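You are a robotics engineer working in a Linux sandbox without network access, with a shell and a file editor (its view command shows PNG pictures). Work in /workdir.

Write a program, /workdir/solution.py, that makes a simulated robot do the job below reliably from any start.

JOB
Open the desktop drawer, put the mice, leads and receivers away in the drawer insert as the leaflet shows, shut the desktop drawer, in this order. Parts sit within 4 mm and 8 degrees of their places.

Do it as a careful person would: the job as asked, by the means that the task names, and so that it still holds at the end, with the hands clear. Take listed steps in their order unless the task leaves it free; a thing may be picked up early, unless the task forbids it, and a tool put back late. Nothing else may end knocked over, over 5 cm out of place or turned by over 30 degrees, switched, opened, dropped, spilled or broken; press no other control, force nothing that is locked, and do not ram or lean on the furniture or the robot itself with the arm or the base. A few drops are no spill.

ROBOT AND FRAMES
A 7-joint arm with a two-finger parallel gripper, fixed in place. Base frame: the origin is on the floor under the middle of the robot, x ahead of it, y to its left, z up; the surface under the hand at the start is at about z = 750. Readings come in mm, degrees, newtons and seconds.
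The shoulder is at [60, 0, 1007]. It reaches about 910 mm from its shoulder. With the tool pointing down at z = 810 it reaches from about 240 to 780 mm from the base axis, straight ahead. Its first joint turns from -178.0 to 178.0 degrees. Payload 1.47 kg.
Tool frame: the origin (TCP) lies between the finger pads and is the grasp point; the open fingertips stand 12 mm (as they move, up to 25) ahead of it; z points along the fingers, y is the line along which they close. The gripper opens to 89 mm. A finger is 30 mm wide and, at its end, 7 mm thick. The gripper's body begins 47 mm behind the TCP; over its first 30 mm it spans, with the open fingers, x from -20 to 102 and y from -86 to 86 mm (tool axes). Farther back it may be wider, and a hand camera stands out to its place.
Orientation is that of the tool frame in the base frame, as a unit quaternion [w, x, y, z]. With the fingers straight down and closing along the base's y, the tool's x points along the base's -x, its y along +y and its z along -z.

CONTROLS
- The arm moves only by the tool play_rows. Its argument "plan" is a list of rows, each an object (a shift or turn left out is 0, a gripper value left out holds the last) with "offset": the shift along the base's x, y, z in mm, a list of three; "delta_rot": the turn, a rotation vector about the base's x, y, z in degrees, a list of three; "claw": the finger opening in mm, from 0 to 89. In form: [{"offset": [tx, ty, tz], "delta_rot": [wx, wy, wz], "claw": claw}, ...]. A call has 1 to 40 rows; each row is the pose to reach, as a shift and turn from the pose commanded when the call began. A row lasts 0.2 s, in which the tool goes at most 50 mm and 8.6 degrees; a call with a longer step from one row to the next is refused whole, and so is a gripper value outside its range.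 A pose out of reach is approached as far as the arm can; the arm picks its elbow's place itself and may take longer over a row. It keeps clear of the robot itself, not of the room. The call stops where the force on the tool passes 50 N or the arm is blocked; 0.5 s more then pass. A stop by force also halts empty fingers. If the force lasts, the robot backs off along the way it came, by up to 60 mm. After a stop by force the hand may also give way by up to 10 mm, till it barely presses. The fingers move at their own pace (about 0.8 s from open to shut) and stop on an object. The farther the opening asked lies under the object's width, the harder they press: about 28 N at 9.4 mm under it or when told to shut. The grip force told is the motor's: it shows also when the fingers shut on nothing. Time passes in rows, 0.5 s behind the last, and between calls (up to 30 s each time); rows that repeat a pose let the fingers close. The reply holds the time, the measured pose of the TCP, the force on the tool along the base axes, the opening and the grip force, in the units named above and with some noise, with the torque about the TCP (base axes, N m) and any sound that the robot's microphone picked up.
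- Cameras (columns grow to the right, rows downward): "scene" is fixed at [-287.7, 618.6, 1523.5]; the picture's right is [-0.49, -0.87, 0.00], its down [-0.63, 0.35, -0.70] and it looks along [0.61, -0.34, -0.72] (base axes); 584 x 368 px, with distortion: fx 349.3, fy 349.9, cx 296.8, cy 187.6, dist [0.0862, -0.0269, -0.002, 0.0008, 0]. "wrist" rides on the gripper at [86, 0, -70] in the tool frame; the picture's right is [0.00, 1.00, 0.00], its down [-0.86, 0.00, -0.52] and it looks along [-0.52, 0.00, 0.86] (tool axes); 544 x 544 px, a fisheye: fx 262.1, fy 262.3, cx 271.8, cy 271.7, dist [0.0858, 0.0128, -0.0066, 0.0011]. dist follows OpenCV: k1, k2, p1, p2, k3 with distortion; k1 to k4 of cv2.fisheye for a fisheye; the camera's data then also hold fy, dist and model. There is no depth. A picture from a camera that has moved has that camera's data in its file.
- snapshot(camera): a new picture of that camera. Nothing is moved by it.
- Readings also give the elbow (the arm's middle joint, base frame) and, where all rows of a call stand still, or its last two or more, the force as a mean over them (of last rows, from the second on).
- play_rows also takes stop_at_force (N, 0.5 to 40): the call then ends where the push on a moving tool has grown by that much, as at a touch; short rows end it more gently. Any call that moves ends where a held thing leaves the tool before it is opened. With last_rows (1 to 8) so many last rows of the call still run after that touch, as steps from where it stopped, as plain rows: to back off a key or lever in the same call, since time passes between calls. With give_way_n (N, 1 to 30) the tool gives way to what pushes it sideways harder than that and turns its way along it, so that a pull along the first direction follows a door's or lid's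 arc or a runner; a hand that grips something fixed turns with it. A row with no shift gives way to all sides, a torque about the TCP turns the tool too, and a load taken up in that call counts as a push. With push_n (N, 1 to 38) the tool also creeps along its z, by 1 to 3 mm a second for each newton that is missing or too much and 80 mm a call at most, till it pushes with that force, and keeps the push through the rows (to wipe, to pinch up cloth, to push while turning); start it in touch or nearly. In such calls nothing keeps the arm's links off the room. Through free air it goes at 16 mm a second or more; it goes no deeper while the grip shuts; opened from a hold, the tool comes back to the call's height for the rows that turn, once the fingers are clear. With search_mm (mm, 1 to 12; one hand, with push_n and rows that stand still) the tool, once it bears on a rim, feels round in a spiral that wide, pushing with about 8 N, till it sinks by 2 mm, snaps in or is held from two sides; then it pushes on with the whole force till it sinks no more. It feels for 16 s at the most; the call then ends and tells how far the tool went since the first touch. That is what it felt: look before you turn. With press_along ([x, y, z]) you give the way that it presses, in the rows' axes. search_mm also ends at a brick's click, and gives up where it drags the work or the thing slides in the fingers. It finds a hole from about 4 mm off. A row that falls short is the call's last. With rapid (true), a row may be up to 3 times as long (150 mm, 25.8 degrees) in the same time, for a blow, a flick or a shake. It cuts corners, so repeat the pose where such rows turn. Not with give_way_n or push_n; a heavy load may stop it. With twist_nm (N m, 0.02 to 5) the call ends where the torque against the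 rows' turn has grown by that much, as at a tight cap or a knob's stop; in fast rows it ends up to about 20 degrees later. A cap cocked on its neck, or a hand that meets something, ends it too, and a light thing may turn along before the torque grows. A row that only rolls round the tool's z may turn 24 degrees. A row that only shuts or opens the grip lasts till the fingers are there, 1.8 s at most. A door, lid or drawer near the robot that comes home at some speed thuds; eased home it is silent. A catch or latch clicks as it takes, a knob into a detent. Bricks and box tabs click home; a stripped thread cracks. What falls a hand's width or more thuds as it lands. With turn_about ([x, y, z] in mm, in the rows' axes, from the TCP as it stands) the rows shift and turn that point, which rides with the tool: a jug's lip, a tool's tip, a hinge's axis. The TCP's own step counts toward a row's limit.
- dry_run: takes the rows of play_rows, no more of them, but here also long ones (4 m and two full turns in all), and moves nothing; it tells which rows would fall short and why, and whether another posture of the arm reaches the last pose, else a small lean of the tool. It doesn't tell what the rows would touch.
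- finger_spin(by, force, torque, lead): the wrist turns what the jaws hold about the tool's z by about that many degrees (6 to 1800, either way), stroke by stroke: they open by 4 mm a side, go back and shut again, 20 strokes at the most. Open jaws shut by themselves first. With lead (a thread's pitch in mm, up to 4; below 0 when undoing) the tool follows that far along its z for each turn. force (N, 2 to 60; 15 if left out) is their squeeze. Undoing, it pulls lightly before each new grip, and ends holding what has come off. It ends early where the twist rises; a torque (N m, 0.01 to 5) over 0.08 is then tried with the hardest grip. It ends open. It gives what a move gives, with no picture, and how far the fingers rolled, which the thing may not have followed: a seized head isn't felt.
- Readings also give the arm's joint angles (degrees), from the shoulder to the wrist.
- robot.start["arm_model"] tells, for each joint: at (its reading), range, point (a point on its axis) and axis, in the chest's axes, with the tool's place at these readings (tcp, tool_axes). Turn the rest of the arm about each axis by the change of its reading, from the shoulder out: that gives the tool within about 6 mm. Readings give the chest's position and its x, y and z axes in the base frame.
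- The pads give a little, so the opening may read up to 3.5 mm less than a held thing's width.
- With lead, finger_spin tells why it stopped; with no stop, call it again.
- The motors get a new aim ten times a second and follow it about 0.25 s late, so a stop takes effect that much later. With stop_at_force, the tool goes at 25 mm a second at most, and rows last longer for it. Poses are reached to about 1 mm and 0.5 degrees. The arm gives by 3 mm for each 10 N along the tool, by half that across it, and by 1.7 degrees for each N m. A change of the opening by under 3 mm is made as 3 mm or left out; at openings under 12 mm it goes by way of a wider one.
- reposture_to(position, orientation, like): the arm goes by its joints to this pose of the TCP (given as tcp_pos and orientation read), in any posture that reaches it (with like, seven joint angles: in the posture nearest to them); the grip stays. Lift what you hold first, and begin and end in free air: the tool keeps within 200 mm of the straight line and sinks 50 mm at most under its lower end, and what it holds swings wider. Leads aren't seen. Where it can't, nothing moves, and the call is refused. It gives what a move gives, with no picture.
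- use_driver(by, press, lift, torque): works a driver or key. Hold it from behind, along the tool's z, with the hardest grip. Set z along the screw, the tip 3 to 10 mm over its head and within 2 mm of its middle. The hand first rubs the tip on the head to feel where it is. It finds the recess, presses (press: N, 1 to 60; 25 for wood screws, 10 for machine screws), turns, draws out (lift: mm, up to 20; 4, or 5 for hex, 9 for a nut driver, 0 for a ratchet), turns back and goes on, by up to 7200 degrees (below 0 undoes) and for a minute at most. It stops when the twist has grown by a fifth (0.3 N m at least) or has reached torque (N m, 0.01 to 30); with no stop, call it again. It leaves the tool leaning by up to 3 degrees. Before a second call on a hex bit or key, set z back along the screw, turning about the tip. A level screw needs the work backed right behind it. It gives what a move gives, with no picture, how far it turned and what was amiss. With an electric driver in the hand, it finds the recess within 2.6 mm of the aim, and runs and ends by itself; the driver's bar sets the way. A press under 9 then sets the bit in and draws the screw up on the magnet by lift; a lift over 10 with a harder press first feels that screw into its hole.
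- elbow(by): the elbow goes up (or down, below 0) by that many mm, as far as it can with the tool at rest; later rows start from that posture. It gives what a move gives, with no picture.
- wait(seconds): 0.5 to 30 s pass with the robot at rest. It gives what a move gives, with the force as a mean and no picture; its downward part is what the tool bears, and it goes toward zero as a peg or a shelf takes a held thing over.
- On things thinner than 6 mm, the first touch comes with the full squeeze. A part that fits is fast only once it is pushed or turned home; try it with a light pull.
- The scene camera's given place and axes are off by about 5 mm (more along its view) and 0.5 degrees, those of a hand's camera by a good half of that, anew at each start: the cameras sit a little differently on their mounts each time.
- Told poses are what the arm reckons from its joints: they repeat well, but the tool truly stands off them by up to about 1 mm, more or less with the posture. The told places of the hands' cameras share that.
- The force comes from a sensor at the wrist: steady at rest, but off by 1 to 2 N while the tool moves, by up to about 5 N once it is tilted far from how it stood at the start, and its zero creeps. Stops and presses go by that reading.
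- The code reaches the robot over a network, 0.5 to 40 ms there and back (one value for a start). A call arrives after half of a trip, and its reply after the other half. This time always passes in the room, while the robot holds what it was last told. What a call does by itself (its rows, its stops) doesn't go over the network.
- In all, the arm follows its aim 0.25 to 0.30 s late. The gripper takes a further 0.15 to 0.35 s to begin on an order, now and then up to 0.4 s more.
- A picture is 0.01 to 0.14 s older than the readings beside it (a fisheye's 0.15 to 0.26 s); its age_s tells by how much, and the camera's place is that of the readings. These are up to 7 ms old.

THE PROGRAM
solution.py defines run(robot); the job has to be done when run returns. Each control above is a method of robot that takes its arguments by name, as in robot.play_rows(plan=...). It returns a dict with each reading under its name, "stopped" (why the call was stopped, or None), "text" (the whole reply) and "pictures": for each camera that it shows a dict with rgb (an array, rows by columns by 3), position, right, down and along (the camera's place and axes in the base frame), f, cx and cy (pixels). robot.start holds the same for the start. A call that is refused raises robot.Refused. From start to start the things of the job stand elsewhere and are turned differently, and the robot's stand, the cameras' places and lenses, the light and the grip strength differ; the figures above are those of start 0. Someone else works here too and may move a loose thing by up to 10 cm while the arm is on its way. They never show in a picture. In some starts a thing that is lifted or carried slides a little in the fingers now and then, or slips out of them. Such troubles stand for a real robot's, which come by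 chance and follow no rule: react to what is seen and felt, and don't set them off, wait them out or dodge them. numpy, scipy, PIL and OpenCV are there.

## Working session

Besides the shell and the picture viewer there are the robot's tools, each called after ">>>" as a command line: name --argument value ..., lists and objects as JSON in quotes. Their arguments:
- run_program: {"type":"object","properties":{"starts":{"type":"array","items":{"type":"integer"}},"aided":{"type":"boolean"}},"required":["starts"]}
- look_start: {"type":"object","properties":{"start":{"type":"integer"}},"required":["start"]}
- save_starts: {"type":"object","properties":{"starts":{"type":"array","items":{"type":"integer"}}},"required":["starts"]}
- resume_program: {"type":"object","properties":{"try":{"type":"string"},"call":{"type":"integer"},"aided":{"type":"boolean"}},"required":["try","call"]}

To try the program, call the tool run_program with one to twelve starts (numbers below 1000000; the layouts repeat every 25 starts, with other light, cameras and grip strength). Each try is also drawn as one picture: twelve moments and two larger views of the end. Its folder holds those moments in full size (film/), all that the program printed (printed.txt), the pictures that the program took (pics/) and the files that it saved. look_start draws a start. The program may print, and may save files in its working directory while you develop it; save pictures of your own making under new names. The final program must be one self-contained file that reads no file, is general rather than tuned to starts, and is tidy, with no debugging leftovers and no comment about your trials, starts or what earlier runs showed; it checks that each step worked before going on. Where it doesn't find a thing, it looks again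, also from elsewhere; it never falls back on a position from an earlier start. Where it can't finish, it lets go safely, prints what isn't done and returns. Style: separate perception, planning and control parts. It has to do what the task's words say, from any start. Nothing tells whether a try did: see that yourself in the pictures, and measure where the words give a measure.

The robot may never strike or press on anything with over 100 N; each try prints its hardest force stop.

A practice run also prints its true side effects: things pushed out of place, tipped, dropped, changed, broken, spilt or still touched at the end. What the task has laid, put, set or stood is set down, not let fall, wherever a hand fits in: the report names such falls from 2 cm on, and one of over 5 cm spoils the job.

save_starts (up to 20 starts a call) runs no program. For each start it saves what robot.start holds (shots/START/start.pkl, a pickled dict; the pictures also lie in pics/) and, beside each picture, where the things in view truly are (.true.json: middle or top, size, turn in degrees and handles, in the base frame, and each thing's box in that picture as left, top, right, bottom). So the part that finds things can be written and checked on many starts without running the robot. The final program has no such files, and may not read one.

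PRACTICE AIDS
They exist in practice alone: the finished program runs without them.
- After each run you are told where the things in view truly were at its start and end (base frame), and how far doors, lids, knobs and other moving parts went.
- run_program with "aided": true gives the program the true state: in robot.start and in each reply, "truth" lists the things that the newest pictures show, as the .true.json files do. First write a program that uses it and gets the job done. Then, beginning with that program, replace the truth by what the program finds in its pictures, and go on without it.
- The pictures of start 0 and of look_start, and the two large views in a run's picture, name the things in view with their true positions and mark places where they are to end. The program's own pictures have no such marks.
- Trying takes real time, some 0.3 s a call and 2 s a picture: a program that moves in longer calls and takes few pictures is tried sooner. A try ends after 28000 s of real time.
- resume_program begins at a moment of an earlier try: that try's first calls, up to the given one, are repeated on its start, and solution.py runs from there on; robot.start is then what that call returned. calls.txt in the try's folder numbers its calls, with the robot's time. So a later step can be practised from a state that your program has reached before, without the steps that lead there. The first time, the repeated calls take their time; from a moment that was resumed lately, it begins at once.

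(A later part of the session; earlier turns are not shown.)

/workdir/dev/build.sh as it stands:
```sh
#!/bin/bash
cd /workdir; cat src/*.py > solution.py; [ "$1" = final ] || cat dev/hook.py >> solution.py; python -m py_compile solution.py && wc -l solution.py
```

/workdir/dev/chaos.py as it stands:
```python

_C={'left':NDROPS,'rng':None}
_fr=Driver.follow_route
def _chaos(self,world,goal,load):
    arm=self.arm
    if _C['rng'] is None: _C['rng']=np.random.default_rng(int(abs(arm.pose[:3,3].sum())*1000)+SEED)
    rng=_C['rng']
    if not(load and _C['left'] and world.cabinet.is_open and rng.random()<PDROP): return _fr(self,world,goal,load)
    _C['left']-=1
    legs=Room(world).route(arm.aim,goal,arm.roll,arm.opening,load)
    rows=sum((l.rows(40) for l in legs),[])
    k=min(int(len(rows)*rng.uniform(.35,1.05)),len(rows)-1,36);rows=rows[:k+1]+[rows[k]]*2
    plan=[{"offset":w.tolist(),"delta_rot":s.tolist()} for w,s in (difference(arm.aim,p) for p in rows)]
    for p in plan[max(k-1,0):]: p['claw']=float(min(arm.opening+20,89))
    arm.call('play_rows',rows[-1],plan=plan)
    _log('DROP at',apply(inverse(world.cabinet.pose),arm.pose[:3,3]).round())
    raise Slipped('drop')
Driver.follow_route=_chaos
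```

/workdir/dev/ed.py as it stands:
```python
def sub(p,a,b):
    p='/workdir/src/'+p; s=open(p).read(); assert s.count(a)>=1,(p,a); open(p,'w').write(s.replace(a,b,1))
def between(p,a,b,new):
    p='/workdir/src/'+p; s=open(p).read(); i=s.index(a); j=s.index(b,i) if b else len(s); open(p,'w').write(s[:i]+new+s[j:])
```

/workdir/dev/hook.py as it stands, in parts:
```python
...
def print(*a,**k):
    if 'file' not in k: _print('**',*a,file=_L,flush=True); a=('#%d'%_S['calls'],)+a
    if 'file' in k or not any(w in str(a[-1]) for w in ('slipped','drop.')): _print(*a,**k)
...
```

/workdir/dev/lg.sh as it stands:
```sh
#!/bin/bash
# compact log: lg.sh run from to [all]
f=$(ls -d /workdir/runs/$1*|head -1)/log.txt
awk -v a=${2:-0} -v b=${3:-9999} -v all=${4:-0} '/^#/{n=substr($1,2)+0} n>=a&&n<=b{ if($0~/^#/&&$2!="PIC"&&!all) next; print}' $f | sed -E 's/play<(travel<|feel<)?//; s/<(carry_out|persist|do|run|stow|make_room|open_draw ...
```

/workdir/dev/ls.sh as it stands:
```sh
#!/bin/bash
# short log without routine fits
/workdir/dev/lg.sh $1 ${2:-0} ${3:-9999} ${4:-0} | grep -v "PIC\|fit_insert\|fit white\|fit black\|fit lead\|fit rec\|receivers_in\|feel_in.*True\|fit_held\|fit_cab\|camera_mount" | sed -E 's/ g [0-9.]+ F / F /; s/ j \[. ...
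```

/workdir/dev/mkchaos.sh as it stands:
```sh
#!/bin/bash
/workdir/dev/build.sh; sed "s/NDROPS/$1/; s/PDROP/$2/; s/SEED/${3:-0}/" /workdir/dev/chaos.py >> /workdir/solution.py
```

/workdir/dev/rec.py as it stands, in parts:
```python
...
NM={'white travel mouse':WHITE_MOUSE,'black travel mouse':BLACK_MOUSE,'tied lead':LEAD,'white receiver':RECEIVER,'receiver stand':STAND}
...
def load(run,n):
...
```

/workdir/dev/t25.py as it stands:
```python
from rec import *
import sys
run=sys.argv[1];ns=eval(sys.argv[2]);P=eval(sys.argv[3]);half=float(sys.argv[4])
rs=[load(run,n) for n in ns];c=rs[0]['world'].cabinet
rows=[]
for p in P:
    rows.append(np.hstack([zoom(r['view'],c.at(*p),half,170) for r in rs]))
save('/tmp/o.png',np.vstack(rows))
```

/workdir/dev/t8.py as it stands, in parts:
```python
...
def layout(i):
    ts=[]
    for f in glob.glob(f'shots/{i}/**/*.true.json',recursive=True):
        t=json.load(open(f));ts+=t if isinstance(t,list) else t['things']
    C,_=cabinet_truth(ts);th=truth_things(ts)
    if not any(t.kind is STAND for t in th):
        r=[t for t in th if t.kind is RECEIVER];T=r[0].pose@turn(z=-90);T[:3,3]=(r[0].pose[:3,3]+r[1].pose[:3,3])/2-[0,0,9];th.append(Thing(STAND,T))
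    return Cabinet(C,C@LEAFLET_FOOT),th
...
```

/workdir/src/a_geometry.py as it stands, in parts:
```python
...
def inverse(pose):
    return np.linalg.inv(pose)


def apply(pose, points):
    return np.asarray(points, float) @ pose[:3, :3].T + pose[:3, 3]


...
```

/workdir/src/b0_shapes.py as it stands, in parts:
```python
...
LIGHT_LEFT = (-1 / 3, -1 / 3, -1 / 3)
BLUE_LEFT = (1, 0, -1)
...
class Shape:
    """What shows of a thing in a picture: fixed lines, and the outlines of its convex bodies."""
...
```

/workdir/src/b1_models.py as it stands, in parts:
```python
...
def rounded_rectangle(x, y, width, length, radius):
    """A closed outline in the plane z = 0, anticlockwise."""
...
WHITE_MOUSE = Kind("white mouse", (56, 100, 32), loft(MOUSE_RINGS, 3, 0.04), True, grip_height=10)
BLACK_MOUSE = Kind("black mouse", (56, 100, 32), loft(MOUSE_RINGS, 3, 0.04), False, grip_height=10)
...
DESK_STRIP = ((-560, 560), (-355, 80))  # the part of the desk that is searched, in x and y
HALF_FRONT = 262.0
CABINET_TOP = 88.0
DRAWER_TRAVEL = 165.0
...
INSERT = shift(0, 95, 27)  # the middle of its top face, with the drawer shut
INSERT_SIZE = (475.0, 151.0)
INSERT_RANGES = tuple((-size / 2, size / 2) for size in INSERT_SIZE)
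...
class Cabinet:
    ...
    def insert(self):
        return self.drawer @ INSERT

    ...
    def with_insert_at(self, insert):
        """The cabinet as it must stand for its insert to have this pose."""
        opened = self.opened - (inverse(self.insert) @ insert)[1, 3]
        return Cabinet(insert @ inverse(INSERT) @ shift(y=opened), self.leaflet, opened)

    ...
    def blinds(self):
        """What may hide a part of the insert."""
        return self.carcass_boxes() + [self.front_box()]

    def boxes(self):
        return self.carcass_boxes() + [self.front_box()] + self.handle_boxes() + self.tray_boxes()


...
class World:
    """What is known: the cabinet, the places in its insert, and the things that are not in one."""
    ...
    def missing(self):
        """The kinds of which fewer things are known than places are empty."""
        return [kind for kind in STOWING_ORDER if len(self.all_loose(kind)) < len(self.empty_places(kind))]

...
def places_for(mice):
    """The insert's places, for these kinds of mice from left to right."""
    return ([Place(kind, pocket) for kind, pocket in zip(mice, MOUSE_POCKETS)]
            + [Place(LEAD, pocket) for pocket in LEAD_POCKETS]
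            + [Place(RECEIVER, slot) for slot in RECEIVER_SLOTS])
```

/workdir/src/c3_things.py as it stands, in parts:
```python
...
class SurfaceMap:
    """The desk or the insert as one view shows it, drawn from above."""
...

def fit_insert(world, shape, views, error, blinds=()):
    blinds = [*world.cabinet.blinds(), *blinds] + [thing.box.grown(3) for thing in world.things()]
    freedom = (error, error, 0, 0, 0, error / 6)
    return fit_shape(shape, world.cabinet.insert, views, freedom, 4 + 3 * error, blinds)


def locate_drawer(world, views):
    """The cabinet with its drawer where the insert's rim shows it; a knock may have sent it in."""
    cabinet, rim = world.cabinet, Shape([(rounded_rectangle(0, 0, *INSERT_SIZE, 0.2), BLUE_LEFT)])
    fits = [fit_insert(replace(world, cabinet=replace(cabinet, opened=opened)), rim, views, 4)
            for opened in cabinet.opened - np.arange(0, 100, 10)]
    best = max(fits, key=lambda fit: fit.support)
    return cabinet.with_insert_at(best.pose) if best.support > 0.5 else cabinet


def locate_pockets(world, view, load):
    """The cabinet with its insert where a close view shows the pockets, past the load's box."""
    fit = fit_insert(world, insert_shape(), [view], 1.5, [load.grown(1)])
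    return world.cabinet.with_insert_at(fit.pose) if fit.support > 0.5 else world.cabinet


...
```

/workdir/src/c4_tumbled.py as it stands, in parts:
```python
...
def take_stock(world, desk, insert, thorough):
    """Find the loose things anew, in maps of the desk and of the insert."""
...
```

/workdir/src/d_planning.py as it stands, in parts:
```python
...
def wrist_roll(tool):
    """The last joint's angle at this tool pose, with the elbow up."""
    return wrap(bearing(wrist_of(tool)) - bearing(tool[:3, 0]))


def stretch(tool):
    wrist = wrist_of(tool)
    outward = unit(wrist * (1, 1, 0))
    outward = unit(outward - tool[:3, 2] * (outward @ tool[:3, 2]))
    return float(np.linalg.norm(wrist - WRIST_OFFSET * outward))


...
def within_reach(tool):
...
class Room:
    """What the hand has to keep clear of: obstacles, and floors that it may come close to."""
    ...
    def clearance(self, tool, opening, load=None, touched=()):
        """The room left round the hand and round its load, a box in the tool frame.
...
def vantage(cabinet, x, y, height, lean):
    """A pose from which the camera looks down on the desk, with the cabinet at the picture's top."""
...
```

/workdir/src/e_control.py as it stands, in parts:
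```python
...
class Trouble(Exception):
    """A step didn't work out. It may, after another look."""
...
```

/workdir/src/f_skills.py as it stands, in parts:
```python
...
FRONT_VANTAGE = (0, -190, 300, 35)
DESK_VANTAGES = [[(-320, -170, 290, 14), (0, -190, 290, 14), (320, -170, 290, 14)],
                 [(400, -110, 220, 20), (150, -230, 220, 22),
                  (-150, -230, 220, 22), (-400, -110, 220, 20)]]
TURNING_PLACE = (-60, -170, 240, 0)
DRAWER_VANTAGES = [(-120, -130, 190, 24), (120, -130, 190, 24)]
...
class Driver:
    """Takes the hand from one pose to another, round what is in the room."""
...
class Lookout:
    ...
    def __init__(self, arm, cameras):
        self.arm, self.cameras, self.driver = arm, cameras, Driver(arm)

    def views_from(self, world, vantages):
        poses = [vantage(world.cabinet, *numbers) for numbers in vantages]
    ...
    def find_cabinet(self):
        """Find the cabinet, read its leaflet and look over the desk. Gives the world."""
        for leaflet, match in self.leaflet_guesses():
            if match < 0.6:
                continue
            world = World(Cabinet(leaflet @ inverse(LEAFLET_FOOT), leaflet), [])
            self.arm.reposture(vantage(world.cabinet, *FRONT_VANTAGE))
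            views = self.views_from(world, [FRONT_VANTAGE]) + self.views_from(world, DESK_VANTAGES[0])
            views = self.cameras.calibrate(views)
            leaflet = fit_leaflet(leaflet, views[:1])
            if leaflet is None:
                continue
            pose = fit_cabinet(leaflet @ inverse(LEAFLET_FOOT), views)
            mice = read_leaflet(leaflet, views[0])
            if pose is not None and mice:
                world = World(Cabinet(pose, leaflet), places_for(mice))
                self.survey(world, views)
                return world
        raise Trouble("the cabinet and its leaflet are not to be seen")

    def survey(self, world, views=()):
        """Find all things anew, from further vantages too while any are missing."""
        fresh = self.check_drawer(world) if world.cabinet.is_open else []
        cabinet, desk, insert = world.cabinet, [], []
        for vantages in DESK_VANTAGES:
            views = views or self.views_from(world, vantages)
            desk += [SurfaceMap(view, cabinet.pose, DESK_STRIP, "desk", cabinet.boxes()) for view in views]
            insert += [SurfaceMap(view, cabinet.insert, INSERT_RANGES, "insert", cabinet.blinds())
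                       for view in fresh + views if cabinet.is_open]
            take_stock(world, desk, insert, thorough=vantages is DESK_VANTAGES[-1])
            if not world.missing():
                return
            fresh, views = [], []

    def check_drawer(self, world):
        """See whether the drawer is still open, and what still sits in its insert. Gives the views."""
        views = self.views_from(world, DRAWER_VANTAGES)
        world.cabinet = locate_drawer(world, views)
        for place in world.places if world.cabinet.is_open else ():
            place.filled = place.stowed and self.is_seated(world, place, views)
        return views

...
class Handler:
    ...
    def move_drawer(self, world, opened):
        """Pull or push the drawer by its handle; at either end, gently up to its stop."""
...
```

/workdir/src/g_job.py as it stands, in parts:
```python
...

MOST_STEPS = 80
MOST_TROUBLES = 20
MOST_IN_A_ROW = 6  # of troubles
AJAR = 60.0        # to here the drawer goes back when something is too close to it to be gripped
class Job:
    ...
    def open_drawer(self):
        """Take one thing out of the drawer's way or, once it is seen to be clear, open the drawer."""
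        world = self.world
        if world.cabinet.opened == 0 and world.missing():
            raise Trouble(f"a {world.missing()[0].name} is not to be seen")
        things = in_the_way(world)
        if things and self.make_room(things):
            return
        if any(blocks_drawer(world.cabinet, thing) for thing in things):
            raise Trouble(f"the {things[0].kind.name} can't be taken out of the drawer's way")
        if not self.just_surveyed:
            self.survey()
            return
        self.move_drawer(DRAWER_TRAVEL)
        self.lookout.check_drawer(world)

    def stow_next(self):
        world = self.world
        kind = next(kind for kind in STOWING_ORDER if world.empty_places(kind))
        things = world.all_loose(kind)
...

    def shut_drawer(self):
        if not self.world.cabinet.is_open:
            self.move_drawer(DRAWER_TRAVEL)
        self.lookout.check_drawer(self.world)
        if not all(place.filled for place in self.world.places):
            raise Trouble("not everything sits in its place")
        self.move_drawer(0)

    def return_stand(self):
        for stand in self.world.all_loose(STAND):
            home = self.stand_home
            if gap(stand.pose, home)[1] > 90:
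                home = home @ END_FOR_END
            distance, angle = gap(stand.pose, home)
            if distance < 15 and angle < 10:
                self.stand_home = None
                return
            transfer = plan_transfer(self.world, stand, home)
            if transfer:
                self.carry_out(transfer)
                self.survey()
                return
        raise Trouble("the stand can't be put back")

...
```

```bash
cd /workdir/dev; cat > /tmp/e.py <<'E'
import sys;sys.path.insert(0,'/workdir/dev')
from ed import *
between('c3_things.py',"def locate_drawer(","def locate_pockets(",'''def locate_drawer(world, views):
    """The cabinet with its drawer where the views show it; a knock may have sent it in."""
    cabinet = world.cabinet
    fits = [fit_insert(replace(world, cabinet=replace(cabinet, opened=opened)), drawer_shape(), views, 4)
            for opened in cabinet.opened - np.arange(0, 130, 10)]
    best = max(fits, key=lambda fit: fit.support * fit.seen ** 0.3)
    return cabinet.with_insert_at(best.pose) if best.support > 0.5 else cabinet


''')
sub('c3_things.py',"def fit_insert(",'''def drawer_shape():
    """The insert's rim and the top of the drawer's front, in the insert's frame."""
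    top = rounded_rectangle(0, 9, 2 * HALF_FRONT - 1, 18, 0.2) + (0, 0, CABINET_TOP - 0.8)
    return Shape([(rounded_rectangle(0, 0, *INSERT_SIZE, 0.2), BLUE_LEFT),
                  (apply(inverse(INSERT), top), LIGHT_LEFT)], step=6)


def fit_insert(''')
E
python /tmp/e.py; sed -i 's/rim=Shape.*/rim=drawer_shape()/' t30.py; time python t30.py
```

```text
030_start111 15 165 -> 168 far 167 [ 0.66  0.82  0.52  0.15 -0.54  0.62  0.  ] 0
034_start100 43 167 -> 144 far 144 [ 0.56  0.68  0.45  0.11 -0.02  1.92 -0.02] 0
034_start100 66 167 -> 150 far 150 [ 0.67  0.69  0.39  0.27 -0.35 -0.26 -0.01] 0
034_start100 93 167 -> 149 far 149 [ 0.66  0.68  0.36  0.29 -0.52 -0.36  0.02] 0
034_start100 116 167 -> 149 far 149 [ 0.66  0.66  0.36  0.3  -0.44 -0.14 -0.04] 0
76
[[ 0.56  0.66  0.21  0.11 -0.7  -0.36 -0.04]
 [ 0.65  0.76  0.24  0.25 -0.52 -0.   -0.02]
 [ 0.7   0.82  0.31  0.38 -0.01  0.03 -0.  ]
 [ 0.73  0.85  0.44  0.46  0.08  0.45  0.03]
 [ 0.74  0.86  0.52  0.51  0.19  1.92  0.12]]
real	2m5.702s
user	2m3.496s
sys	0m1.408s
```

```bash
cd /workdir/dev; cat > /tmp/e.py <<'E'
import sys;sys.path.insert(0,'/workdir/dev')
from ed import *
sub('c3_things.py',"if best.support > 0.5 else cabinet\n\n\ndef locate_pockets","if best.support > 0.45 else cabinet\n\n\ndef locate_pockets")
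between('f_skills.py',"DESK_VANTAGES = ","TURNING_PLACE",'''DESK_VANTAGES = [(-320, -170, 290, 14), (0, -190, 290, 14), (320, -170, 290, 14)]
NEAR_VANTAGES = [(400, -110, 220, 20), (150, -230, 220, 22), (-150, -230, 220, 22), (-400, -110, 220, 20)]
NEAR_SHIFTS = [(0, 0, 0, 0), (70, -35, 0, 0), (-70, 45, -15, 4)]  # so that each search sees things anew
''')
sub('f_skills.py',"        self.arm, self.cameras, self.driver = arm, cameras, Driver(arm)\n","        self.arm, self.cameras, self.driver = arm, cameras, Driver(arm)\n        self.shifts = itertools.cycle(NEAR_SHIFTS)\n")
sub('f_skills.py',"DESK_VANTAGES[0]","DESK_VANTAGES")
between('f_skills.py',"    def survey(","    def check_drawer",'''    def survey(self, world, views=()):
        """Find all things anew, from further vantages too if any are missing."""
        def take_in(desk_views, drawer_views, thorough):
            desk.extend(SurfaceMap(view, cabinet.pose, DESK_STRIP, "desk", cabinet.boxes())
                        for view in desk_views)
            insert.extend(SurfaceMap(view, cabinet.insert, INSERT_RANGES, "insert", cabinet.blinds())
                          for view in drawer_views + desk_views if cabinet.is_open)
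            take_stock(world, desk, insert, thorough)

        drawer_views = self.check_drawer(world) if world.cabinet.is_open else []
        cabinet, desk, insert = world.cabinet, [], []
        take_in(views or self.views_from(world, DESK_VANTAGES), drawer_views, thorough=False)
        has_run_in = drawer_views and not cabinet.is_open  # it has to be pulled out before a search
        if world.missing() and not has_run_in:
            take_in(self.views_from(world, np.add(NEAR_VANTAGES, next(self.shifts))), [], thorough=True)

''')
sub('g_job.py','''        self.move_drawer(DRAWER_TRAVEL)
        self.lookout.check_drawer(world)
''','''        self.move_drawer(DRAWER_TRAVEL)
        if world.missing():
            self.survey()
        else:
            self.lookout.check_drawer(world)
''')
between('g_job.py',"    def shut_drawer(","    def return_stand",'''    def shut_drawer(self):
        world = self.world
        if not world.cabinet.is_open:
            self.move_drawer(DRAWER_TRAVEL)
        self.lookout.check_drawer(world)
        if not (world.cabinet.is_open and all(place.filled for place in world.places)):
            raise Trouble("not everything is seen to sit in its place")
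        self.move_drawer(0)

''')
sub('g_job.py',"MOST_STEPS = 80\nMOST_TROUBLES = 20\nMOST_IN_A_ROW = 6 ","MOST_STEPS = 110\nMOST_TROUBLES = 30\nMOST_IN_A_ROW = 9 ")
E
python /tmp/e.py; grep -n "DESK_VANTAGES" *.py | cut -c1-80; cd ..; sed -n 1,94p src/e_control.py; dev/build.sh; python -u dev/smoke.py 031_start124 24 | tail -2; cat dev/mkchaos.sh
```

```text
collect_survey.py:1328:DESK_VANTAGES = [[(-320, -170, 290, 14), (0, -190, 290, 1
collect_survey.py:1389:            views = self.views_from(world, [FRONT_VANTAGE
collect_survey.py:1406:        for vantages in DESK_VANTAGES:
collect_survey.py:1796:        self.views_from(world,DESK_VANTAGES[1])
scatter.py:33:    self.lookout.views_from(W,DRAWER_VANTAGES);self.lookout.views_


# ======================================================================================
# Control
# ======================================================================================

ROWS_PER_CALL = 40
SQUEEZE = 12.0  # the fingers are asked to shut by so much more than a thing is wide


class Trouble(Exception):
    """A step didn't work out. It may, after another look."""


class Slipped(Trouble):
    """The held thing has left the fingers."""


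class Refused(Trouble):
    """The robot has refused a call."""


class FellShort(Trouble):
    """The arm hasn't reached the end of a move."""


class Arm:
    """Moves the arm and the fingers, and keeps the latest reading."""

    def __init__(self, robot):
        self.robot = robot
        self.note(robot.start)
        self.aim = self.pose  # the pose last commanded, from which the next rows count

    def note(self, reading):
        w, x, y, z = reading["orientation"]
        self.pose = shift(*reading["tcp_pos"])
        self.pose[:3, :3] = Rotation.from_quat([x, y, z, w]).as_matrix()
        self.opening = reading["gripper_width"]
        _, shoulder, self.twist, _, _, _, self.roll = reading["joint angles"]
        self.swivel = np.degrees(np.arcsin(np.sin(np.radians(shoulder)) * np.sin(np.radians(self.twist))))
        self.stopped = reading["stopped"]
        self.holds_something = reading["grasp_force"] > 5 and self.opening > 3

    def call(self, control, aim=None, **arguments):
        try:
            self.note(getattr(self.robot, control)(**arguments))
        except self.robot.Refused as refusal:
            raise Refused(f"{control} was refused: {refusal}") from refusal
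        way, spin = difference(self.pose if aim is None or self.stopped else aim, self.pose)
        on_course = np.linalg.norm(way) < 2.5 and np.linalg.norm(spin) < 1.5
        self.aim = nudged(self.pose, -0.8 * way, -0.8 * spin) if on_course else self.pose
        if self.stopped and "left the tool" in self.stopped:
            raise Slipped("the thing slipped out of the fingers")

    def play(self, poses, **options):
        """Go through the poses. True if a call is stopped on the way."""
        for first in range(0, len(poses), ROWS_PER_CALL):
            batch = poses[first:first + ROWS_PER_CALL]
            moves = [difference(self.aim, pose) for pose in batch]
            self.call("play_rows", batch[-1], **options,
                      plan=[{"offset": way.tolist(), "delta_rot": spin.tolist()} for way, spin in moves])
            if self.stopped:
                return True
            distance, angle = gap(self.pose, batch[-1])
            if distance > 4 or angle > 2.5:
                raise FellShort("the arm fell short of where it should go")
        return False

    def travel(self, legs, step=40):
        """Follow the legs through free air, with a pause at each corner."""
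        poses = []
        for leg in legs:
            rows = leg.rows(step)
            poses += rows + rows[-1:]
        if self.play(poses):
            raise Trouble(f"the arm was stopped on its way: {self.stopped}")

    def move(self, *poses, step=25):
        self.travel([Leg(start, goal) for start, goal in zip((self.aim, *poses), poses)], step)

    def feel(self, goal, force, step):
        """Go straight for the goal, step mm a row, till the hand meets something. True if it does."""
        leg = Leg(self.aim, goal)
        rows = max(int(np.ceil(np.linalg.norm(leg.way) / step)), 1)
        return self.play([leg.at((row + 1) / rows) for row in range(rows)], stop_at_force=force)

    def creep(self, *poses):
        """Go slowly through the poses, where there is little room."""
        for pose in poses:
            if self.feel(pose, 8, 5):
                raise Trouble("the hand has met something")

    def open_to(self, opening):
2388 solution.py
#112 Looking again, as the white mouse doesn't sit in its place.
SMOKE OK
#!/bin/bash
/workdir/dev/build.sh; sed "s/NDROPS/$1/; s/PDROP/$2/; s/SEED/${3:-0}/" /workdir/dev/chaos.py >> /workdir/solution.py
```

```bash
cd /workdir; sed -n 1,14p dev/t9.py | cut -c1-200; cat dev/smoke.py | head -30 | cut -c1-200
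```

```text
from t8 import *
class Bare:
    def shows_bare(s,p): return np.ones(len(p),bool)
def d(tr):
    h=tr.grip.hold
    return '%s az%d l%d c%.0f'%(tr.thing.kind.name[0],bearing(h[:3,0]),round(np.degrees(np.arcsin(h[2,0]))),tr.cost)
for i in map(int,sys.argv[1:]) if sys.argv[1:] else range(25):
    cab,th=layout(i);W=World(cab,places_for([WHITE_MOUSE]*2+[BLACK_MOUSE]*2),th,[Bare()]);t0=time.time();out=[];home=None
    def park(things):
        global home
        tr=plan_making_room(W,things)
        if not tr: out.append('NOPARK '+things[0].kind.name);return False
        if tr.thing.kind is STAND and home is None: home=tr.thing.pose
        out.append('P:'+d(tr)+' d%d'%gap(tr.thing.pose,tr.goal)[0]);W.loose=W.without(tr.thing).loose+W.moved(tr.thing,tr.goal);return True
# smoke.py [run] [pics]: runs solution.py on a kinematic stand-in that replays a run's pictures
import sys,os,glob,pickle,tempfile,numpy as np
from scipy.spatial.transform import Rotation as R
run=sys.argv[1] if len(sys.argv)>1 else '031_start124';N=int(sys.argv[2]) if len(sys.argv)>2 else 30
recs=[pickle.load(open(f,'rb')) for f in sorted(glob.glob('/workdir/runs/%s/p[0-9]*.pkl'%run))[:N]]
os.chdir(tempfile.mkdtemp());G={'__name__':'solution'};exec(compile(open('/workdir/solution.py').read(),'solution.py','exec'),G)
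class Robot:
    class Refused(Exception): pass
    def __init__(s):
        s.T=recs[0]['tool'].copy();s.w=89.;s.g=0;s.j=[0,0,0,0,0,0,0];s.start=s.r();c=s.T@recs[0]['mount']
        s.start['pictures']={'wrist':dict(position=c[:3,3],right=c[:3,0],down=c[:3,1],along=c[:3,2])}
    def r(s,st=None):
        x,y,z,w=R.from_matrix(s.T[:3,:3]).as_quat();s.j[6]=G['wrist_roll'](s.T)
        return {'t':0,'tcp_pos':s.T[:3,3].tolist(),'orientation':[w,x,y,z],'gripper_width':s.w,'grasp_force':s.g,'force':[0,0,0],'joint angles':list(s.j),'stopped':st,'text':''}
    def snapshot(s,camera):
        if not recs: print('SMOKE OK');os._exit(0)
        r=recs.pop(0);return {'pictures':{camera:r['picture']},'truth':r['truth']}
    def reposture_to(s,position,orientation,like=None):
        s.T[:3,3]=position;s.T[:3,:3]=R.from_quat([*orientation[1:],orientation[0]]).as_matrix();return s.r()
    def elbow(s,by): return s.r()
    def play_rows(s,plan,stop_at_force=None):
        p=plan[-1];st=None
        if 'claw' in p:
            shut=sys._getframe(1).f_back.f_back.f_code.co_name=='shut_on' or sys._getframe(2).f_code.co_name=='shut_on'
            s.w,s.g=((p['claw']+12 if p['claw'] else 10),28) if shut else (p['claw'],0)
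        o=np.array(p.get('offset',[0,0,0.]));L=np.linalg.norm(o)
        if stop_at_force and L/len(plan)<1.6 and L>8: o=o*(L-(10 if stop_at_force==9 else 15 if L>26 and L<28 else 3))/L;st='touch'
        s.T[:3,3]+=o;s.T[:3,:3]=R.from_rotvec(p.get('delta_rot',[0,0,0]),degrees=True).as_matrix()@s.T[:3,:3];return s.r(st)
G['run'](Robot())
```

```bash
cd /workdir; python - <<'E'
import sys;sys.path.insert(0,'dev')
from t8 import *
bad=[]
for i in range(25):
    cab,th=layout(i)
    for s in NEAR_SHIFTS:
        for v in np.add(NEAR_VANTAGES,s):
            p=vantage(cab,*v)
            if not within_reach(p) or stretch(p)<190 or Room(World(cab,[])).clearance(p,89)<20: bad.append((i,v,round(stretch(p)),round(wrist_roll(p))))
print(len(bad),bad[:6])
E
cd dev; cat > t31.py <<'E'
from t17 import *
E=[]
for run in sorted(os.path.basename(d) for d in glob.glob('/workdir/runs/03[014]*')):
    rs=[load(run,n) for n in range(2,6)];c=load(run,6)['world'].cabinet
    T={}
    for r in rs:
        for t in r['truth']:
            if t['name'] in NM: T[tuple(np.round(t['centre']))]=t
    W=World(c,places_for([WHITE_MOUSE]*2+[BLACK_MOUSE]*2))
    take_stock(W,[SurfaceMap(r['view'],c.pose,DESK_STRIP,'desk',c.boxes()) for r in rs],[],False)
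    e=[min(np.linalg.norm((t['centre']-th.middle)[:2]) for t in T.values() if NM[t['name']] is th.kind) for th in W.loose];E+=e
    if len(W.loose)!=9 or max(e)>5: print(run,len(W.loose),np.array(e))
print(len(E),np.percentile(E,[50,95,100]))
E
time python t31.py
```

```text
1 [(9, array([-470,  -65,  205,   24]), 581, 45)]Traceback (most recent call last):
  File "/workdir/dev/t31.py", line 4, in <module>
    rs=[load(run,n) for n in range(2,6)];c=load(run,6)['world'].cabinet
                                           ~~~~~~~~~~~^^^^^^^^^
KeyError: 'world'

real	2m21.746s
user	2m25.160s
sys	0m0.164s
```

```bash
cd /workdir/dev; sed -i "s/c=load(run,6)\['world'\].cabinet/c=next(r for r in (load(run,n) for n in range(6,14)) if r['state'])['world'].cabinet/" t31.py; time python t31.py; cd ..; dev/mkchaos.sh 5 0.4 1; python -u dev/smoke.py 031_start124 24 | tail -1
```

```text
216 [0.8  1.76 2.75]
2388 solution.py
SMOKE OK
real	6m11.184s
user	6m20.383s
sys	0m0.196s
```

>>> run_program --starts '[111,5035,138,165,5039,169]' --aided true

```text
start 111: the program ran to its end; ended at 2594 s after 1064 calls; force stops 0; side effects: none; picture: runs/041_start111/film.png
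truly, at the start (base frame, mm): desktop drawer middle [497.0, 525.0, 780.0], slid to 0.0 (shut 0.0, open 165.0); white travel mouse middle [241.0, 459.0, 766.0], turned 135.0 degrees; white travel mouse middle [62.0, 626.0, 766.0], turned 53.0 degrees; black travel mouse middle [531.0, 216.0, 766.0], turned 135.0 degrees; black travel mouse middle [521.0, 47.0, 766.0], turned -43.0 degrees; tied lead middle [657.0, 98.0, 758.0], turned 34.0 degrees; white receiver middle [70.0, 472.0, 775.0], turned -41.0 degrees; tied lead middle [429.0, 284.0, 758.0], turned -46.0 degrees; white receiver middle [103.0, 443.0, 775.0], turned -41.0 degrees
truly, at the end (base frame, mm): desktop drawer middle [387.0, 415.0, 780.0], slid to 155.8 (shut 0.0, open 165.0); white travel mouse middle [321.0, 524.0, 784.0], turned -44.0 degrees; white travel mouse middle [380.0, 464.0, 784.0], turned -45.0 degrees; black travel mouse middle [301.0, 243.0, 766.0], turned -35.0 degrees; black travel mouse middle [502.0, 347.0, 784.0], turned -44.0 degrees; tied lead middle [512.0, 292.0, 785.0], turned 136.0 degrees; white receiver middle [70.0, 472.0, 775.0], turned -41.0 degrees; tied lead middle [374.0, 176.0, 758.0], turned -45.0 degrees; white receiver middle [103.0, 443.0, 775.0], turned -41.0 degrees; drawer insert middle [413.0, 440.0, 769.0], turned -45.0 degrees; leaflet middle [544.0, 561.0, 971.0], turned -46.0 degrees; receiver stand middle [87.0, 457.0, 760.0], turned -41.0 degrees
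truly, parts that move: desktop drawer slides from 0 (shut) to 165 (open) mm: 0 at the start, 0 to 165 on the way, 155.8 at the end
#370 Looking again, as there is no room to grip the lead.
#386 Looking again, as there is no room to grip the lead.
#403 Looking again, as there is no room to grip the lead.
#470 Looking again, as there is no room to grip the black mouse.
#489 Looking again, as the hand has met something.
#563 Looking again, as the fingers have missed the lead.
#666 Looking again, as the hand has met something.
#768 Looking again, as the hand has met something.
#795 Looking again, as the hand has met something.
#812 Looking again, as there is no room to grip the black mouse.
#827 Looking again, as there is no room to grip the black mouse.
#840 Looking again, as there is no room to grip the black mouse.
#914 Looking again, as the hand has met something.
#963 Looking again, as the hand has met something.
#1062 Giving up, as the hand has met something.
#1064 Not done: putting away a black mouse, putting away a black mouse, putting away a lead, putting away a lead, putting away a receiver, putting away a receiver, shutting the drawer.
calls 1064 pics 224 cpu 829 wall 2981

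start 5035: the program ran to its end; ended at 1226 s after 564 calls; force stops 0; side effects: none; picture: runs/041_start5035/film.png
truly, at the start (base frame, mm): desktop drawer middle [673.0, -130.0, 780.0], slid to 0.0 (shut 0.0, open 165.0); white travel mouse middle [430.0, -97.0, 766.0], turned -107.0 degrees; white travel mouse middle [433.0, 369.0, 766.0], turned 19.0 degrees; black travel mouse middle [448.0, -217.0, 766.0], turned -76.0 degrees; black travel mouse middle [337.0, -580.0, 766.0], turned -156.0 degrees; tied lead middle [356.0, -308.0, 758.0], turned -175.0 degrees; white receiver middle [444.0, 208.0, 775.0], turned -76.0 degrees; tied lead middle [434.0, -466.0, 758.0], turned 150.0 degrees; white receiver middle [455.0, 165.0, 775.0], turned -76.0 degrees
truly, at the end (base frame, mm): desktop drawer middle [673.0, -130.0, 780.0], slid to 0.0 (shut 0.0, open 165.0); leaflet middle [734.0, -123.0, 971.0], turned -91.0 degrees; receiver stand middle [450.0, 186.0, 760.0], turned -76.0 degrees
truly, parts that move: desktop drawer slides from 0 (shut) to 165 (open) mm: 0 at the start, 0 to 165 on the way, 0 at the end
#152 Looking again, as the white mouse is no longer where it was.
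#564 Everything is put away and the drawer is shut.
calls 564 pics 112 cpu 280 wall 1363

start 138: the program ran to its end; ended at 1659 s after 756 calls; force stops 0; side effects: none; picture: runs/041_start138/film.png
truly, at the start (base frame, mm): desktop drawer middle [723.0, -80.0, 780.0], slid to 0.0 (shut 0.0, open 165.0); white travel mouse middle [692.0, 265.0, 766.0], turned -118.0 degrees; white travel mouse middle [529.0, 4.0, 766.0], turned -65.0 degrees; black travel mouse middle [506.0, -331.0, 766.0], turned 119.0 degrees; black travel mouse middle [503.0, -477.0, 766.0], turned 88.0 degrees; tied lead middle [391.0, -222.0, 758.0], turned -52.0 degrees; white receiver middle [418.0, 89.0, 775.0], turned -109.0 degrees; tied lead middle [457.0, -147.0, 758.0], turned -76.0 degrees; white receiver middle [404.0, 48.0, 775.0], turned -109.0 degrees; receiver stand middle [411.0, 69.0, 760.0], turned -109.0 degrees; leaflet middle [784.0, -80.0, 971.0], turned -90.0 degrees
truly, at the end (base frame, mm): desktop drawer middle [723.0, -80.0, 780.0], slid to -0.0 (shut 0.0, open 165.0); leaflet middle [784.0, -80.0, 971.0], turned -90.0 degrees; receiver stand middle [411.0, 69.0, 760.0], turned -109.0 degrees
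truly, parts that move: desktop drawer slides from 0 (shut) to 165 (open) mm: 0 at the start, 0 to 165 on the way, -0 at the end
#402 Looking again, as the hand has met something.
#459 Looking again, as a lead is not to be seen.
#488 Looking again, as a lead is not to be seen.
#520 Looking again, as the lead is no longer where it was.
#756 Everything is put away and the drawer is shut.
calls 756 pics 155 cpu 394 wall 1842

start 165: the program ran to its end; ended at 723 s after 350 calls; force stops 0; side effects: none; picture: runs/041_start165/film.png
truly, at the start (base frame, mm): desktop drawer middle [723.0, -130.0, 780.0], slid to 0.0 (shut 0.0, open 165.0); white travel mouse middle [586.0, 116.0, 766.0], turned 112.0 degrees; white travel mouse middle [545.0, 284.0, 766.0], turned -108.0 degrees; black travel mouse middle [575.0, -222.0, 766.0], turned 66.0 degrees; black travel mouse middle [415.0, -426.0, 766.0], turned 26.0 degrees; tied lead middle [568.0, -29.0, 758.0], turned 172.0 degrees; white receiver middle [389.0, 141.0, 775.0], turned -123.0 degrees; tied lead middle [406.0, -101.0, 758.0], turned 67.0 degrees; white receiver middle [365.0, 104.0, 775.0], turned -123.0 degrees
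truly, at the end (base frame, mm): desktop drawer middle [723.0, -130.0, 780.0], slid to 0.0 (shut 0.0, open 165.0); leaflet middle [784.0, -134.0, 971.0], turned -88.0 degrees; receiver stand middle [377.0, 122.0, 760.0], turned -123.0 degrees
truly, parts that move: desktop drawer slides from 0 (shut) to 165 (open) mm: 0 at the start, 0 to 165 on the way, 0 at the end
#350 Everything is put away and the drawer is shut.
calls 350 pics 67 cpu 116 wall 736

start 5039: the program ran to its end; ended at 1587 s after 690 calls; force stops 0; side effects: none; picture: runs/041_start5039/film.png
truly, at the start (base frame, mm): desktop drawer middle [673.0, -80.0, 780.0], slid to 0.0 (shut 0.0, open 165.0); white travel mouse middle [513.0, 287.0, 766.0], turned 158.0 degrees; white travel mouse middle [436.0, 36.0, 766.0], turned 102.0 degrees; black travel mouse middle [515.0, -60.0, 766.0], turned 74.0 degrees; black travel mouse middle [573.0, -419.0, 766.0], turned 122.0 degrees; tied lead middle [360.0, -496.0, 758.0], turned 89.0 degrees; white receiver middle [310.0, 196.0, 775.0], turned -95.0 degrees; tied lead middle [539.0, -314.0, 758.0], turned 72.0 degrees; white receiver middle [307.0, 152.0, 775.0], turned -95.0 degrees
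truly, at the end (base frame, mm): desktop drawer middle [673.0, -80.0, 780.0], slid to -0.0 (shut 0.0, open 165.0); leaflet middle [734.0, -80.0, 971.0], turned -90.0 degrees; receiver stand middle [309.0, 174.0, 760.0], turned -95.0 degrees
truly, parts that move: desktop drawer slides from 0 (shut) to 165 (open) mm: 0 at the start, 0 to 165 on the way, -0 at the end
#690 Everything is put away and the drawer is shut.
calls 690 pics 134 cpu 441 wall 1743

start 169: the program ran to its end; ended at 4749 s after 1999 calls; force stops 0; side effects: wd mouse on the floor; picture: runs/041_start169/film.png
truly, at the start (base frame, mm): desktop drawer middle [638.0, 454.0, 780.0], slid to 0.0 (shut 0.0, open 165.0); white travel mouse middle [182.0, 561.0, 766.0], turned 153.0 degrees; white travel mouse middle [178.0, 405.0, 766.0], turned 33.0 degrees; black travel mouse middle [541.0, 270.0, 766.0], turned 120.0 degrees; black travel mouse middle [604.0, 122.0, 766.0], turned -5.0 degrees; tied lead middle [458.0, 352.0, 758.0], turned 75.0 degrees; white receiver middle [314.0, 464.0, 775.0], turned -67.0 degrees; tied lead middle [758.0, -63.0, 758.0], turned -138.0 degrees; white receiver middle [331.0, 423.0, 775.0], turned -67.0 degrees; receiver stand middle [322.0, 443.0, 760.0], turned -67.0 degrees
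truly, at the end (base frame, mm): desktop drawer middle [522.0, 338.0, 780.0], slid to 165.0 (shut 0.0, open 165.0); white travel mouse middle [454.0, 448.0, 784.0], turned -45.0 degrees; white travel mouse middle [-112.0, 833.0, 16.0], turned -26.0 degrees; black travel mouse middle [332.0, 315.0, 766.0], turned -36.0 degrees; black travel mouse middle [577.0, 107.0, 766.0], turned -45.0 degrees; tied lead middle [186.0, 367.0, 763.0], turned -85.0 degrees; white receiver middle [242.0, 427.0, 775.0], turned -66.0 degrees; tied lead middle [758.0, -63.0, 758.0], turned -138.0 degrees; white receiver middle [260.0, 388.0, 775.0], turned -66.0 degrees; drawer insert middle [546.0, 362.0, 769.0], turned -45.0 degrees; leaflet middle [680.0, 505.0, 971.0], turned -45.0 degrees; receiver stand middle [251.0, 408.0, 760.0], turned -66.0 degrees
truly, parts that move: desktop drawer slides from 0 (shut) to 165 (open) mm: 0 at the start, 0 to 165 on the way, 165 at the end
#266 Looking again, as a white mouse is not to be seen.
#301 Looking again, as a white mouse is not to be seen.
#496 Looking again, as a white mouse is not to be seen.
#528 Looking again, as a white mouse is not to be seen.
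#599 Looking again, as a white mouse is not to be seen.
#627 Looking again, as a white mouse is not to be seen.
#720 Looking again, as a white mouse is not to be seen.
#748 Looking again, as a white mouse is not to be seen.
#818 Looking again, as a white mouse is not to be seen.
#844 Looking again, as a white mouse is not to be seen.
#939 Looking again, as a white mouse is not to be seen.
#971 Looking again, as a white mouse is not to be seen.
#1061 Looking again, as a white mouse is not to be seen.
#1092 Looking again, as a white mouse is not to be seen.
#1389 Looking again, as a white mouse is not to be seen.
#1423 Looking again, as a white mouse is not to be seen.
#1536 Looking again, as a white mouse is not to be seen.
#1565 Looking again, as a white mouse is not to be seen.
#1812 Looking again, as a white mouse is not to be seen.
#1845 Looking again, as a white mouse is not to be seen.
#1999 Not done: putting away a white mouse, putting away a black mouse, putting away a black mouse, putting away a lead, putting away a lead, putting away a receiver, putting away a receiver, shutting the drawer, putting the receiver stand back.
calls 1999 pics 433 cpu 2431 wall 6609
```

```bash
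cd /workdir; dev/ls.sh 041_start111 | grep -v "plug_depth\|locate_dr" | sed 's/S(-24[0-9],-2[78][0-9],10)//; s/ r^0([-0-9,]*)//g; s/Looking again, as//' | cut -c1-125 | sed -n '6,75p'
```

```text
> white [-139 -231 0] -> [-126 -76 -0 ] place az90 lean10
> white [-378 -176 98] -> [-42 -76 0 ] place az90 lean10
> black [356 -262 2] -> [126 -76 -0 ] place az90 lean10
DROP at [126 -80 133]
**  drop.
 SURVEY 11000000 l(121,-229,8) l(414,-130,8) b(241,-229,16)  b^4(127,-78,34) 
> black [128 -77 0] -> [340 -215 -0] desk az90 lean9
 SURVEY 11000000 l(120,-230,8) l(414,-130,8) b(340,-214,16) b(240,-229,16)  
> black [340 -214 0] -> [126 -76 -0 ] place az90 lean10
> black [241 -230 1] -> [42 -76 0 ] place az90 lean10
> lead [415 -132 78] -> [-198 -55 0 ] place az-90 lean0
DROP at [160 -100 141]
**  drop.
 SURVEY 11110000 l(121,-230,8)  l^11(169,-100,35) 
> lead [121 -230 0] -> [120 -260 0] desk az90 lean10
DROP at [120 -259 79]
**  drop.
 SURVEY 11110000 l(119,-246,8)  l^11(169,-100,36) 
> lead [119 -246 -5] -> [140 -230 -0] desk az90 lean10
DROP at [140 -235 79]
**  drop.
 SURVEY 11110000 l(136,-227,8)  l^11(169,-100,36) 
> lead [135 -226 3 ] -> [160 -245 -0] desk az90 lean10
> lead [160 -245 -0] -> [160 -275 -0] desk az90 lean10
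> black [42 -76 -0 ] -> [60 -275 -0] desk az90 lean10
DROP at [60 -279 79]
**  drop.
 SURVEY 11010000 l(160,-274,8) b(61,-280,16)  l^9(169,-100,36) 
**  there is no room to grip the lead.
 SURVEY 11010000 l(160,-274,8) b(61,-279,16)  l^10(169,-100,36) 
**  there is no room to grip the lead.
 SURVEY 11010000 l(160,-274,8) b(61,-280,16)  l^11(169,-100,36) 
**  there is no room to grip the lead.
 SURVEY 11010000 l(160,-274,8) b(61,-279,16)  l^11(169,-100,35) 
> black [126 -76 0 ] -> [240 -230 0] desk az90 lean10
**  the thing slipped out of the fingers.
 SURVEY 11010000 l(159,-274,8) b(61,-280,16)  l^10(174,-99,35) 
> black [126 -76 -0 ] -> [240 -230 -0] desk az90 lean10
**  the thing slipped out of the fingers.
 SURVEY 11000000 l(159,-274,8) b(61,-280,16)  b^4(126,-65,35) l^6(174,-90,36) 
**  there is no room to grip the black.
 SURVEY 11000000 l(159,-274,8) b(61,-279,16)  b^3(126,-65,35) l^7(176,-100,36) 
> black [126 -65 4] -> [240 -230 -0] desk az90 lean18
**  the hand has met something.
 SURVEY 11000000 l(159,-274,8) b(61,-279,16)  b^4(126,-65,34) l^4(179,-91,35) 
> black [127 -64 4] -> [240 -230 0] desk az90 lean9
**  the thing slipped out of the fingers.
 SURVEY 11000000 l(160,-274,8) b(61,-280,16)  MISSING
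 SURVEY 11010000 l(159,-274,8) b(61,-280,16)  l^5(179,-98,36) 
> lead [177 -98 13] -> [260 -230 -0] desk az0 lean-13
**  the fingers have missed the lead.
 SURVEY 11010000 l(160,-274,8) b(62,-279,16)  MISSING
 SURVEY 11010000 l(159,-274,8) b(61,-280,16)  l^5(169,-104,36) 
> black [126 -75 -0 ] -> [240 -230 -0] desk az90 lean10
**  the thing slipped out of the fingers.
 SURVEY 11000000 l(159,-273,8) b(61,-279,16)  b^2(127,-71,35) l^7(172,-103,36) 
> black [127 -71 2 ] -> [240 -230 0] desk az90 lean11
**  the thing slipped out of the fingers.
 SURVEY 11000000 l(159,-274,8) b(61,-280,16)  b^3(129,-67,35) l^6(172,-99,36) 
> black [129 -66 -0] -> [240 -230 0] desk az90 lean10
**  the hand has met something.
 SURVEY 11000000 l(160,-274,8) b(61,-280,16)  MISSING
 SURVEY 11000000 l(159,-274,8) b(61,-279,16)  b^3(130,-73,35) l^6(173,-105,35) 
> black [131 -73 1 ] -> [240 -230 0] desk az90 lean11
**  the thing slipped out of the fingers.
 SURVEY 11000000 l(160,-274,8) b(61,-279,16)  MISSING
 SURVEY 11000000 l(159,-274,8) b(61,-279,16)  b^2(127,-73,35) l^6(173,-105,36) 
> black [127 -73 1] -> [240 -230 -0] desk az90 lean11
**  the hand has met something.
 SURVEY 11000000 l(160,-274,8) b(61,-280,16)  b^4(130,-69,34) l^6(174,-101,35) 
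```

```bash
cd /workdir; for r in runs/01[4-9]* runs/020* runs/030* runs/031*; do grep -a -B1 "slipped out" $r/log.txt 2>/dev/null | grep -ac "^\*\*" ; done | sort | uniq -c | tr '\n' ';'; echo; for r in runs/030* runs/031*; do awk -v r=${r#runs/} '/== TRANSFER/{t=$3" "$4; d=($0~/place/)?"place":"desk"} /left the tool/{split($3,a,"<"); print r,t,d,a[1]"<"a[2]"<"a[3]"<"a[4]; f=1} /TRUE/&&f{print "   ",$0} /SURVEY/{f=0}' $r/log.txt; done | sed 's/play<//; s/travel<//; s/start//' | cut -c1-110; dev/ls.sh 041_start169 | grep -v "plug_depth\|locate_dr" | sed 's/ r^0([-0-9,]*)//g; s/Looking again, as//' | cut -c1-135 | sed -n '4,36p'
```

```text
     31 0;      7 1;      2 2;      4 3;      1 4;
030_104 receiver [-222.7 place move<follow_route
030_105 white mouse place follow_route<go
030_105 black mouse place follow_route<go
030_105 black mouse place move<take
030_109 lead [ place move<follow_route
030_109 lead [ place follow_route<go
030_109 receiver [-186. place follow_route<go
030_115 white mouse desk follow_route<go
030_115 white mouse desk move<take
030_115 white mouse place move<take
030_115 lead [ place move<lower
030_116 lead [ desk follow_route<go
031_118 lead [ desk feel<put_on_desk<carry_out
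031_120 lead [ desk follow_route<go
031_121 white mouse place follow_route<go
031_121 lead [ place follow_route<go
031_121 lead4 [ desk feel<put_on_desk<carry_out
031_123 white mouse place move<take
031_123 receiver [-144.1 place follow_route<go
031_124 lead [ place follow_route<go
> receiver stand [-216 -169 67] -> [-220 -215 67] desk az90 lean0
> lead [-54 -138 119] -> [-60 -230 -0] desk az90 lean0
 SURVEY 00000000 l(448,-224,8) l(-60,-230,8) w(-398,-184,16) w(-292,-297,16) b(101,-244,16) b(200,-230,16) S(-220,-215,10) r^0(-240,
> white [-290 -299 77] -> [-126 -74 0 ] place az90 lean10
DROP at [-174 -145 143]
**  drop.
 TRUE white [-131 -221 16] yaw -15 tilt 176
 SURVEY 00000000 l(449,-221,8) w(-398,-187,16) l(-58,-230,8) b(102,-244,16) b(201,-228,16) S(-218,-217,10) w0(-132
> white [-397 -186 -161] -> [-126 -74 0 ] place az90 lean0
> lead [-58 -230 0] -> [-60 -260 -0] desk az90 lean10
> lead [-60 -260 -0] -> [-60 -290 -0] desk az90 lean10
> receiver stand [-218 -216 67] -> [-240 -245 67] desk az90 lean28
> white0 [-132 -221 164] -> [-340 -305 -90] desk az-90 lean10
DROP at [-336 -305 129]
**  drop.
 SURVEY 10000000 l(449,-221,8) l(-60,-289,8) b(201,-228,16) S(-241,-246,10) b(101,-244,16) MISSING
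**  a white is not to be seen.
 SURVEY 10000000 l(449,-221,8) l(-60,-289,8) b(102,-244,16) b(201,-228,16) S(-241,-246,10) MISSING
**  a white is not to be seen.
 SURVEY 10000000 l(449,-221,8) l(-60,-289,8) b(102,-244,16) b(201,-228,16) S(-241,-246,10) w2(-10,-176,28) 
> lead [-59 -289 0] -> [-60 -260 -0] desk az90 lean10
> lead [-60 -260 0] -> [-60 -290 -0] desk az90 lean10
> lead [-60 -290 0] -> [-60 -260 -0] desk az90 lean10
> lead [-60 -260 -0] -> [-60 -290 -0] desk az90 lean10
> lead [-60 -290 -0] -> [-60 -260 -0] desk az90 lean10
> lead [-60 -260 0] -> [-60 -290 -0] desk az90 lean10
> lead [-60 -290 -0] -> [-60 -260 -0] desk az90 lean10
> lead [-60 -260 0] -> [-60 -290 -0] desk az90 lean10
> black [101 -244 0] -> [80 -290 -0] desk az90 lean10
DROP at [80 -293 79]
**  drop.
 SURVEY 10000000 l(-60,-289,8) l(449,-221,8) S(-241,-246,10) b(201,-228,16) b(88,-274,16) MISSING
**  a white is not to be seen.
```

```bash
cd /workdir; grep -n -A9 "TRANSFER black mouse \[126" runs/041_start111/log.txt | sed -n 1,12p | sed -E 's/ j \[.*\] / /; s/<carry_out.*rescue//' | cut -c1-170; grep -n "SURVEY" runs/041_start111/log.txt | sed -n '5p;9p' | cut -c1-30; grep -n "PIC.*survey" runs/041_start111/log.txt | awk '{printf "%s:%s ",$1,$3}' | cut -c1-420; echo; grep -B22 -m1 "w2(-10" runs/041_start169/log.txt | grep PIC | cut -c1-30
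```

```text
571:== TRANSFER black mouse [126.  -76.6   0. ] -> [ 240. -230.    0.] desk az90 lean10 cost 26.3
572-#421 t912 open_to<reach_for 3 [ 561.7  136.2 1039.8] e[ 0.2  0.1 -0.2] w 69.9 g 0.1 F [0.3, 0.5, -0.1]  
573-#422 t915 play<travel<follow_route<go<reach_for<carry_out 10 [501.9 356.9 910.5] e[0.1 0.1 0.3] w 69.9 g 0.1 F [0.3, 0.3, -0.2]  
574-#423 t916 play<travel<move<follow_route<go<reach_for 5 [501.4 356.6 865.7] e[-0.4 -0.2  0.5] w 69.9 g 0.1 F [0.3, 0.3, -0.1]  
575-#424 t918 play<travel<move<reach_for<carry_out<carry_out 5 [501.5 356.7 866. ] e[-0.3 -0.1  0.8] w 69.9 g 0.1 F [0.3, 0.4, -0.2]  
576-#425 t921 play<feel<take<carry_out<carry_out<make_room 12 [501.7 356.7 809.7] e[-0.1 -0.1 -0.5] w 69.9 g 0.1 F [0.1, 0.0, -0.4]  
577-#426 t923 shut_on<take 3 [499.5 367.1 822.5] e[-2.3 10.3 12.4] w 0.0 g 23.2 F [0.1, 0.2, 1.1] stopped in row 3: the held thing left the tool; the commanded pose is no
578-#427 t924 open_to<free_hand<do<run<run 3 [500.  367.3 822.8] e[0.5 0.2 0.3] w 9.9 g 0.1 F [0.5, 0.5, 2.6]  
579-#428 t927 play<feel<creep<free_hand<do<run 11 [499.8 367.6 877.2] e[ 0.2  0.5 -0.4] w 9.9 g 0.1 F [0.6, 0.5, -0.5]  
580-** Looking again, as the thing slipped out of the fingers.
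--
605:== TRANSFER black mouse [126.  -76.9  -0. ] -> [ 240. -230.   -0.] desk az90 lean10 cost 23.3
331:    SURVEY 11110000 l(121,
520:    SURVEY 11010000 l(160,
81:#65:12 84:#68:13 86:#70:14 182:#141:27 185:#144:28 190:#146:29 192:#148:30 194:#150:31 217:#170:32 219:#172:33 225:#175:34 228:#178:35 231:#181:36 312:#237:47 315:#240:48 324:#244:49 327:#247:50 329:#249:51 354:#266:54 357:#269:55 366:#273:56 370:#277:57 373:#280:58 398:#297:61 401:#300:62 410:#304:63 414:#308:64 416:#310:65 475:#356:70 478:#359:71 487:#363:72 491:#367:73 494:#370:74 500:#373:75 502:#375:76 511:#3

#321 PIC 63 wrist<views_from<s
#326 PIC 64 wrist<views_from<s
#330 PIC 65 wrist<views_from<s
#334 PIC 66 wrist<views_from<s
#338 PIC 67 wrist<views_from<s
```

```bash
cd /workdir/dev; python t25.py 041_start111 "range(47,52)" "[(160,-90,36)]" 85; cp /tmp/o.png /tmp/o1.png; python t25.py 041_start169 "range(63,68)" "[(-10,-176,28)]" 85; python -c "
import cv2,numpy as np
cv2.imwrite('/tmp/o.png',cv2.resize(np.vstack([cv2.imread('/tmp/o1.png'),cv2.imread('/tmp/o.png')]),None,fx=1.3,fy=1.3))"
```

```text
(no output)
```

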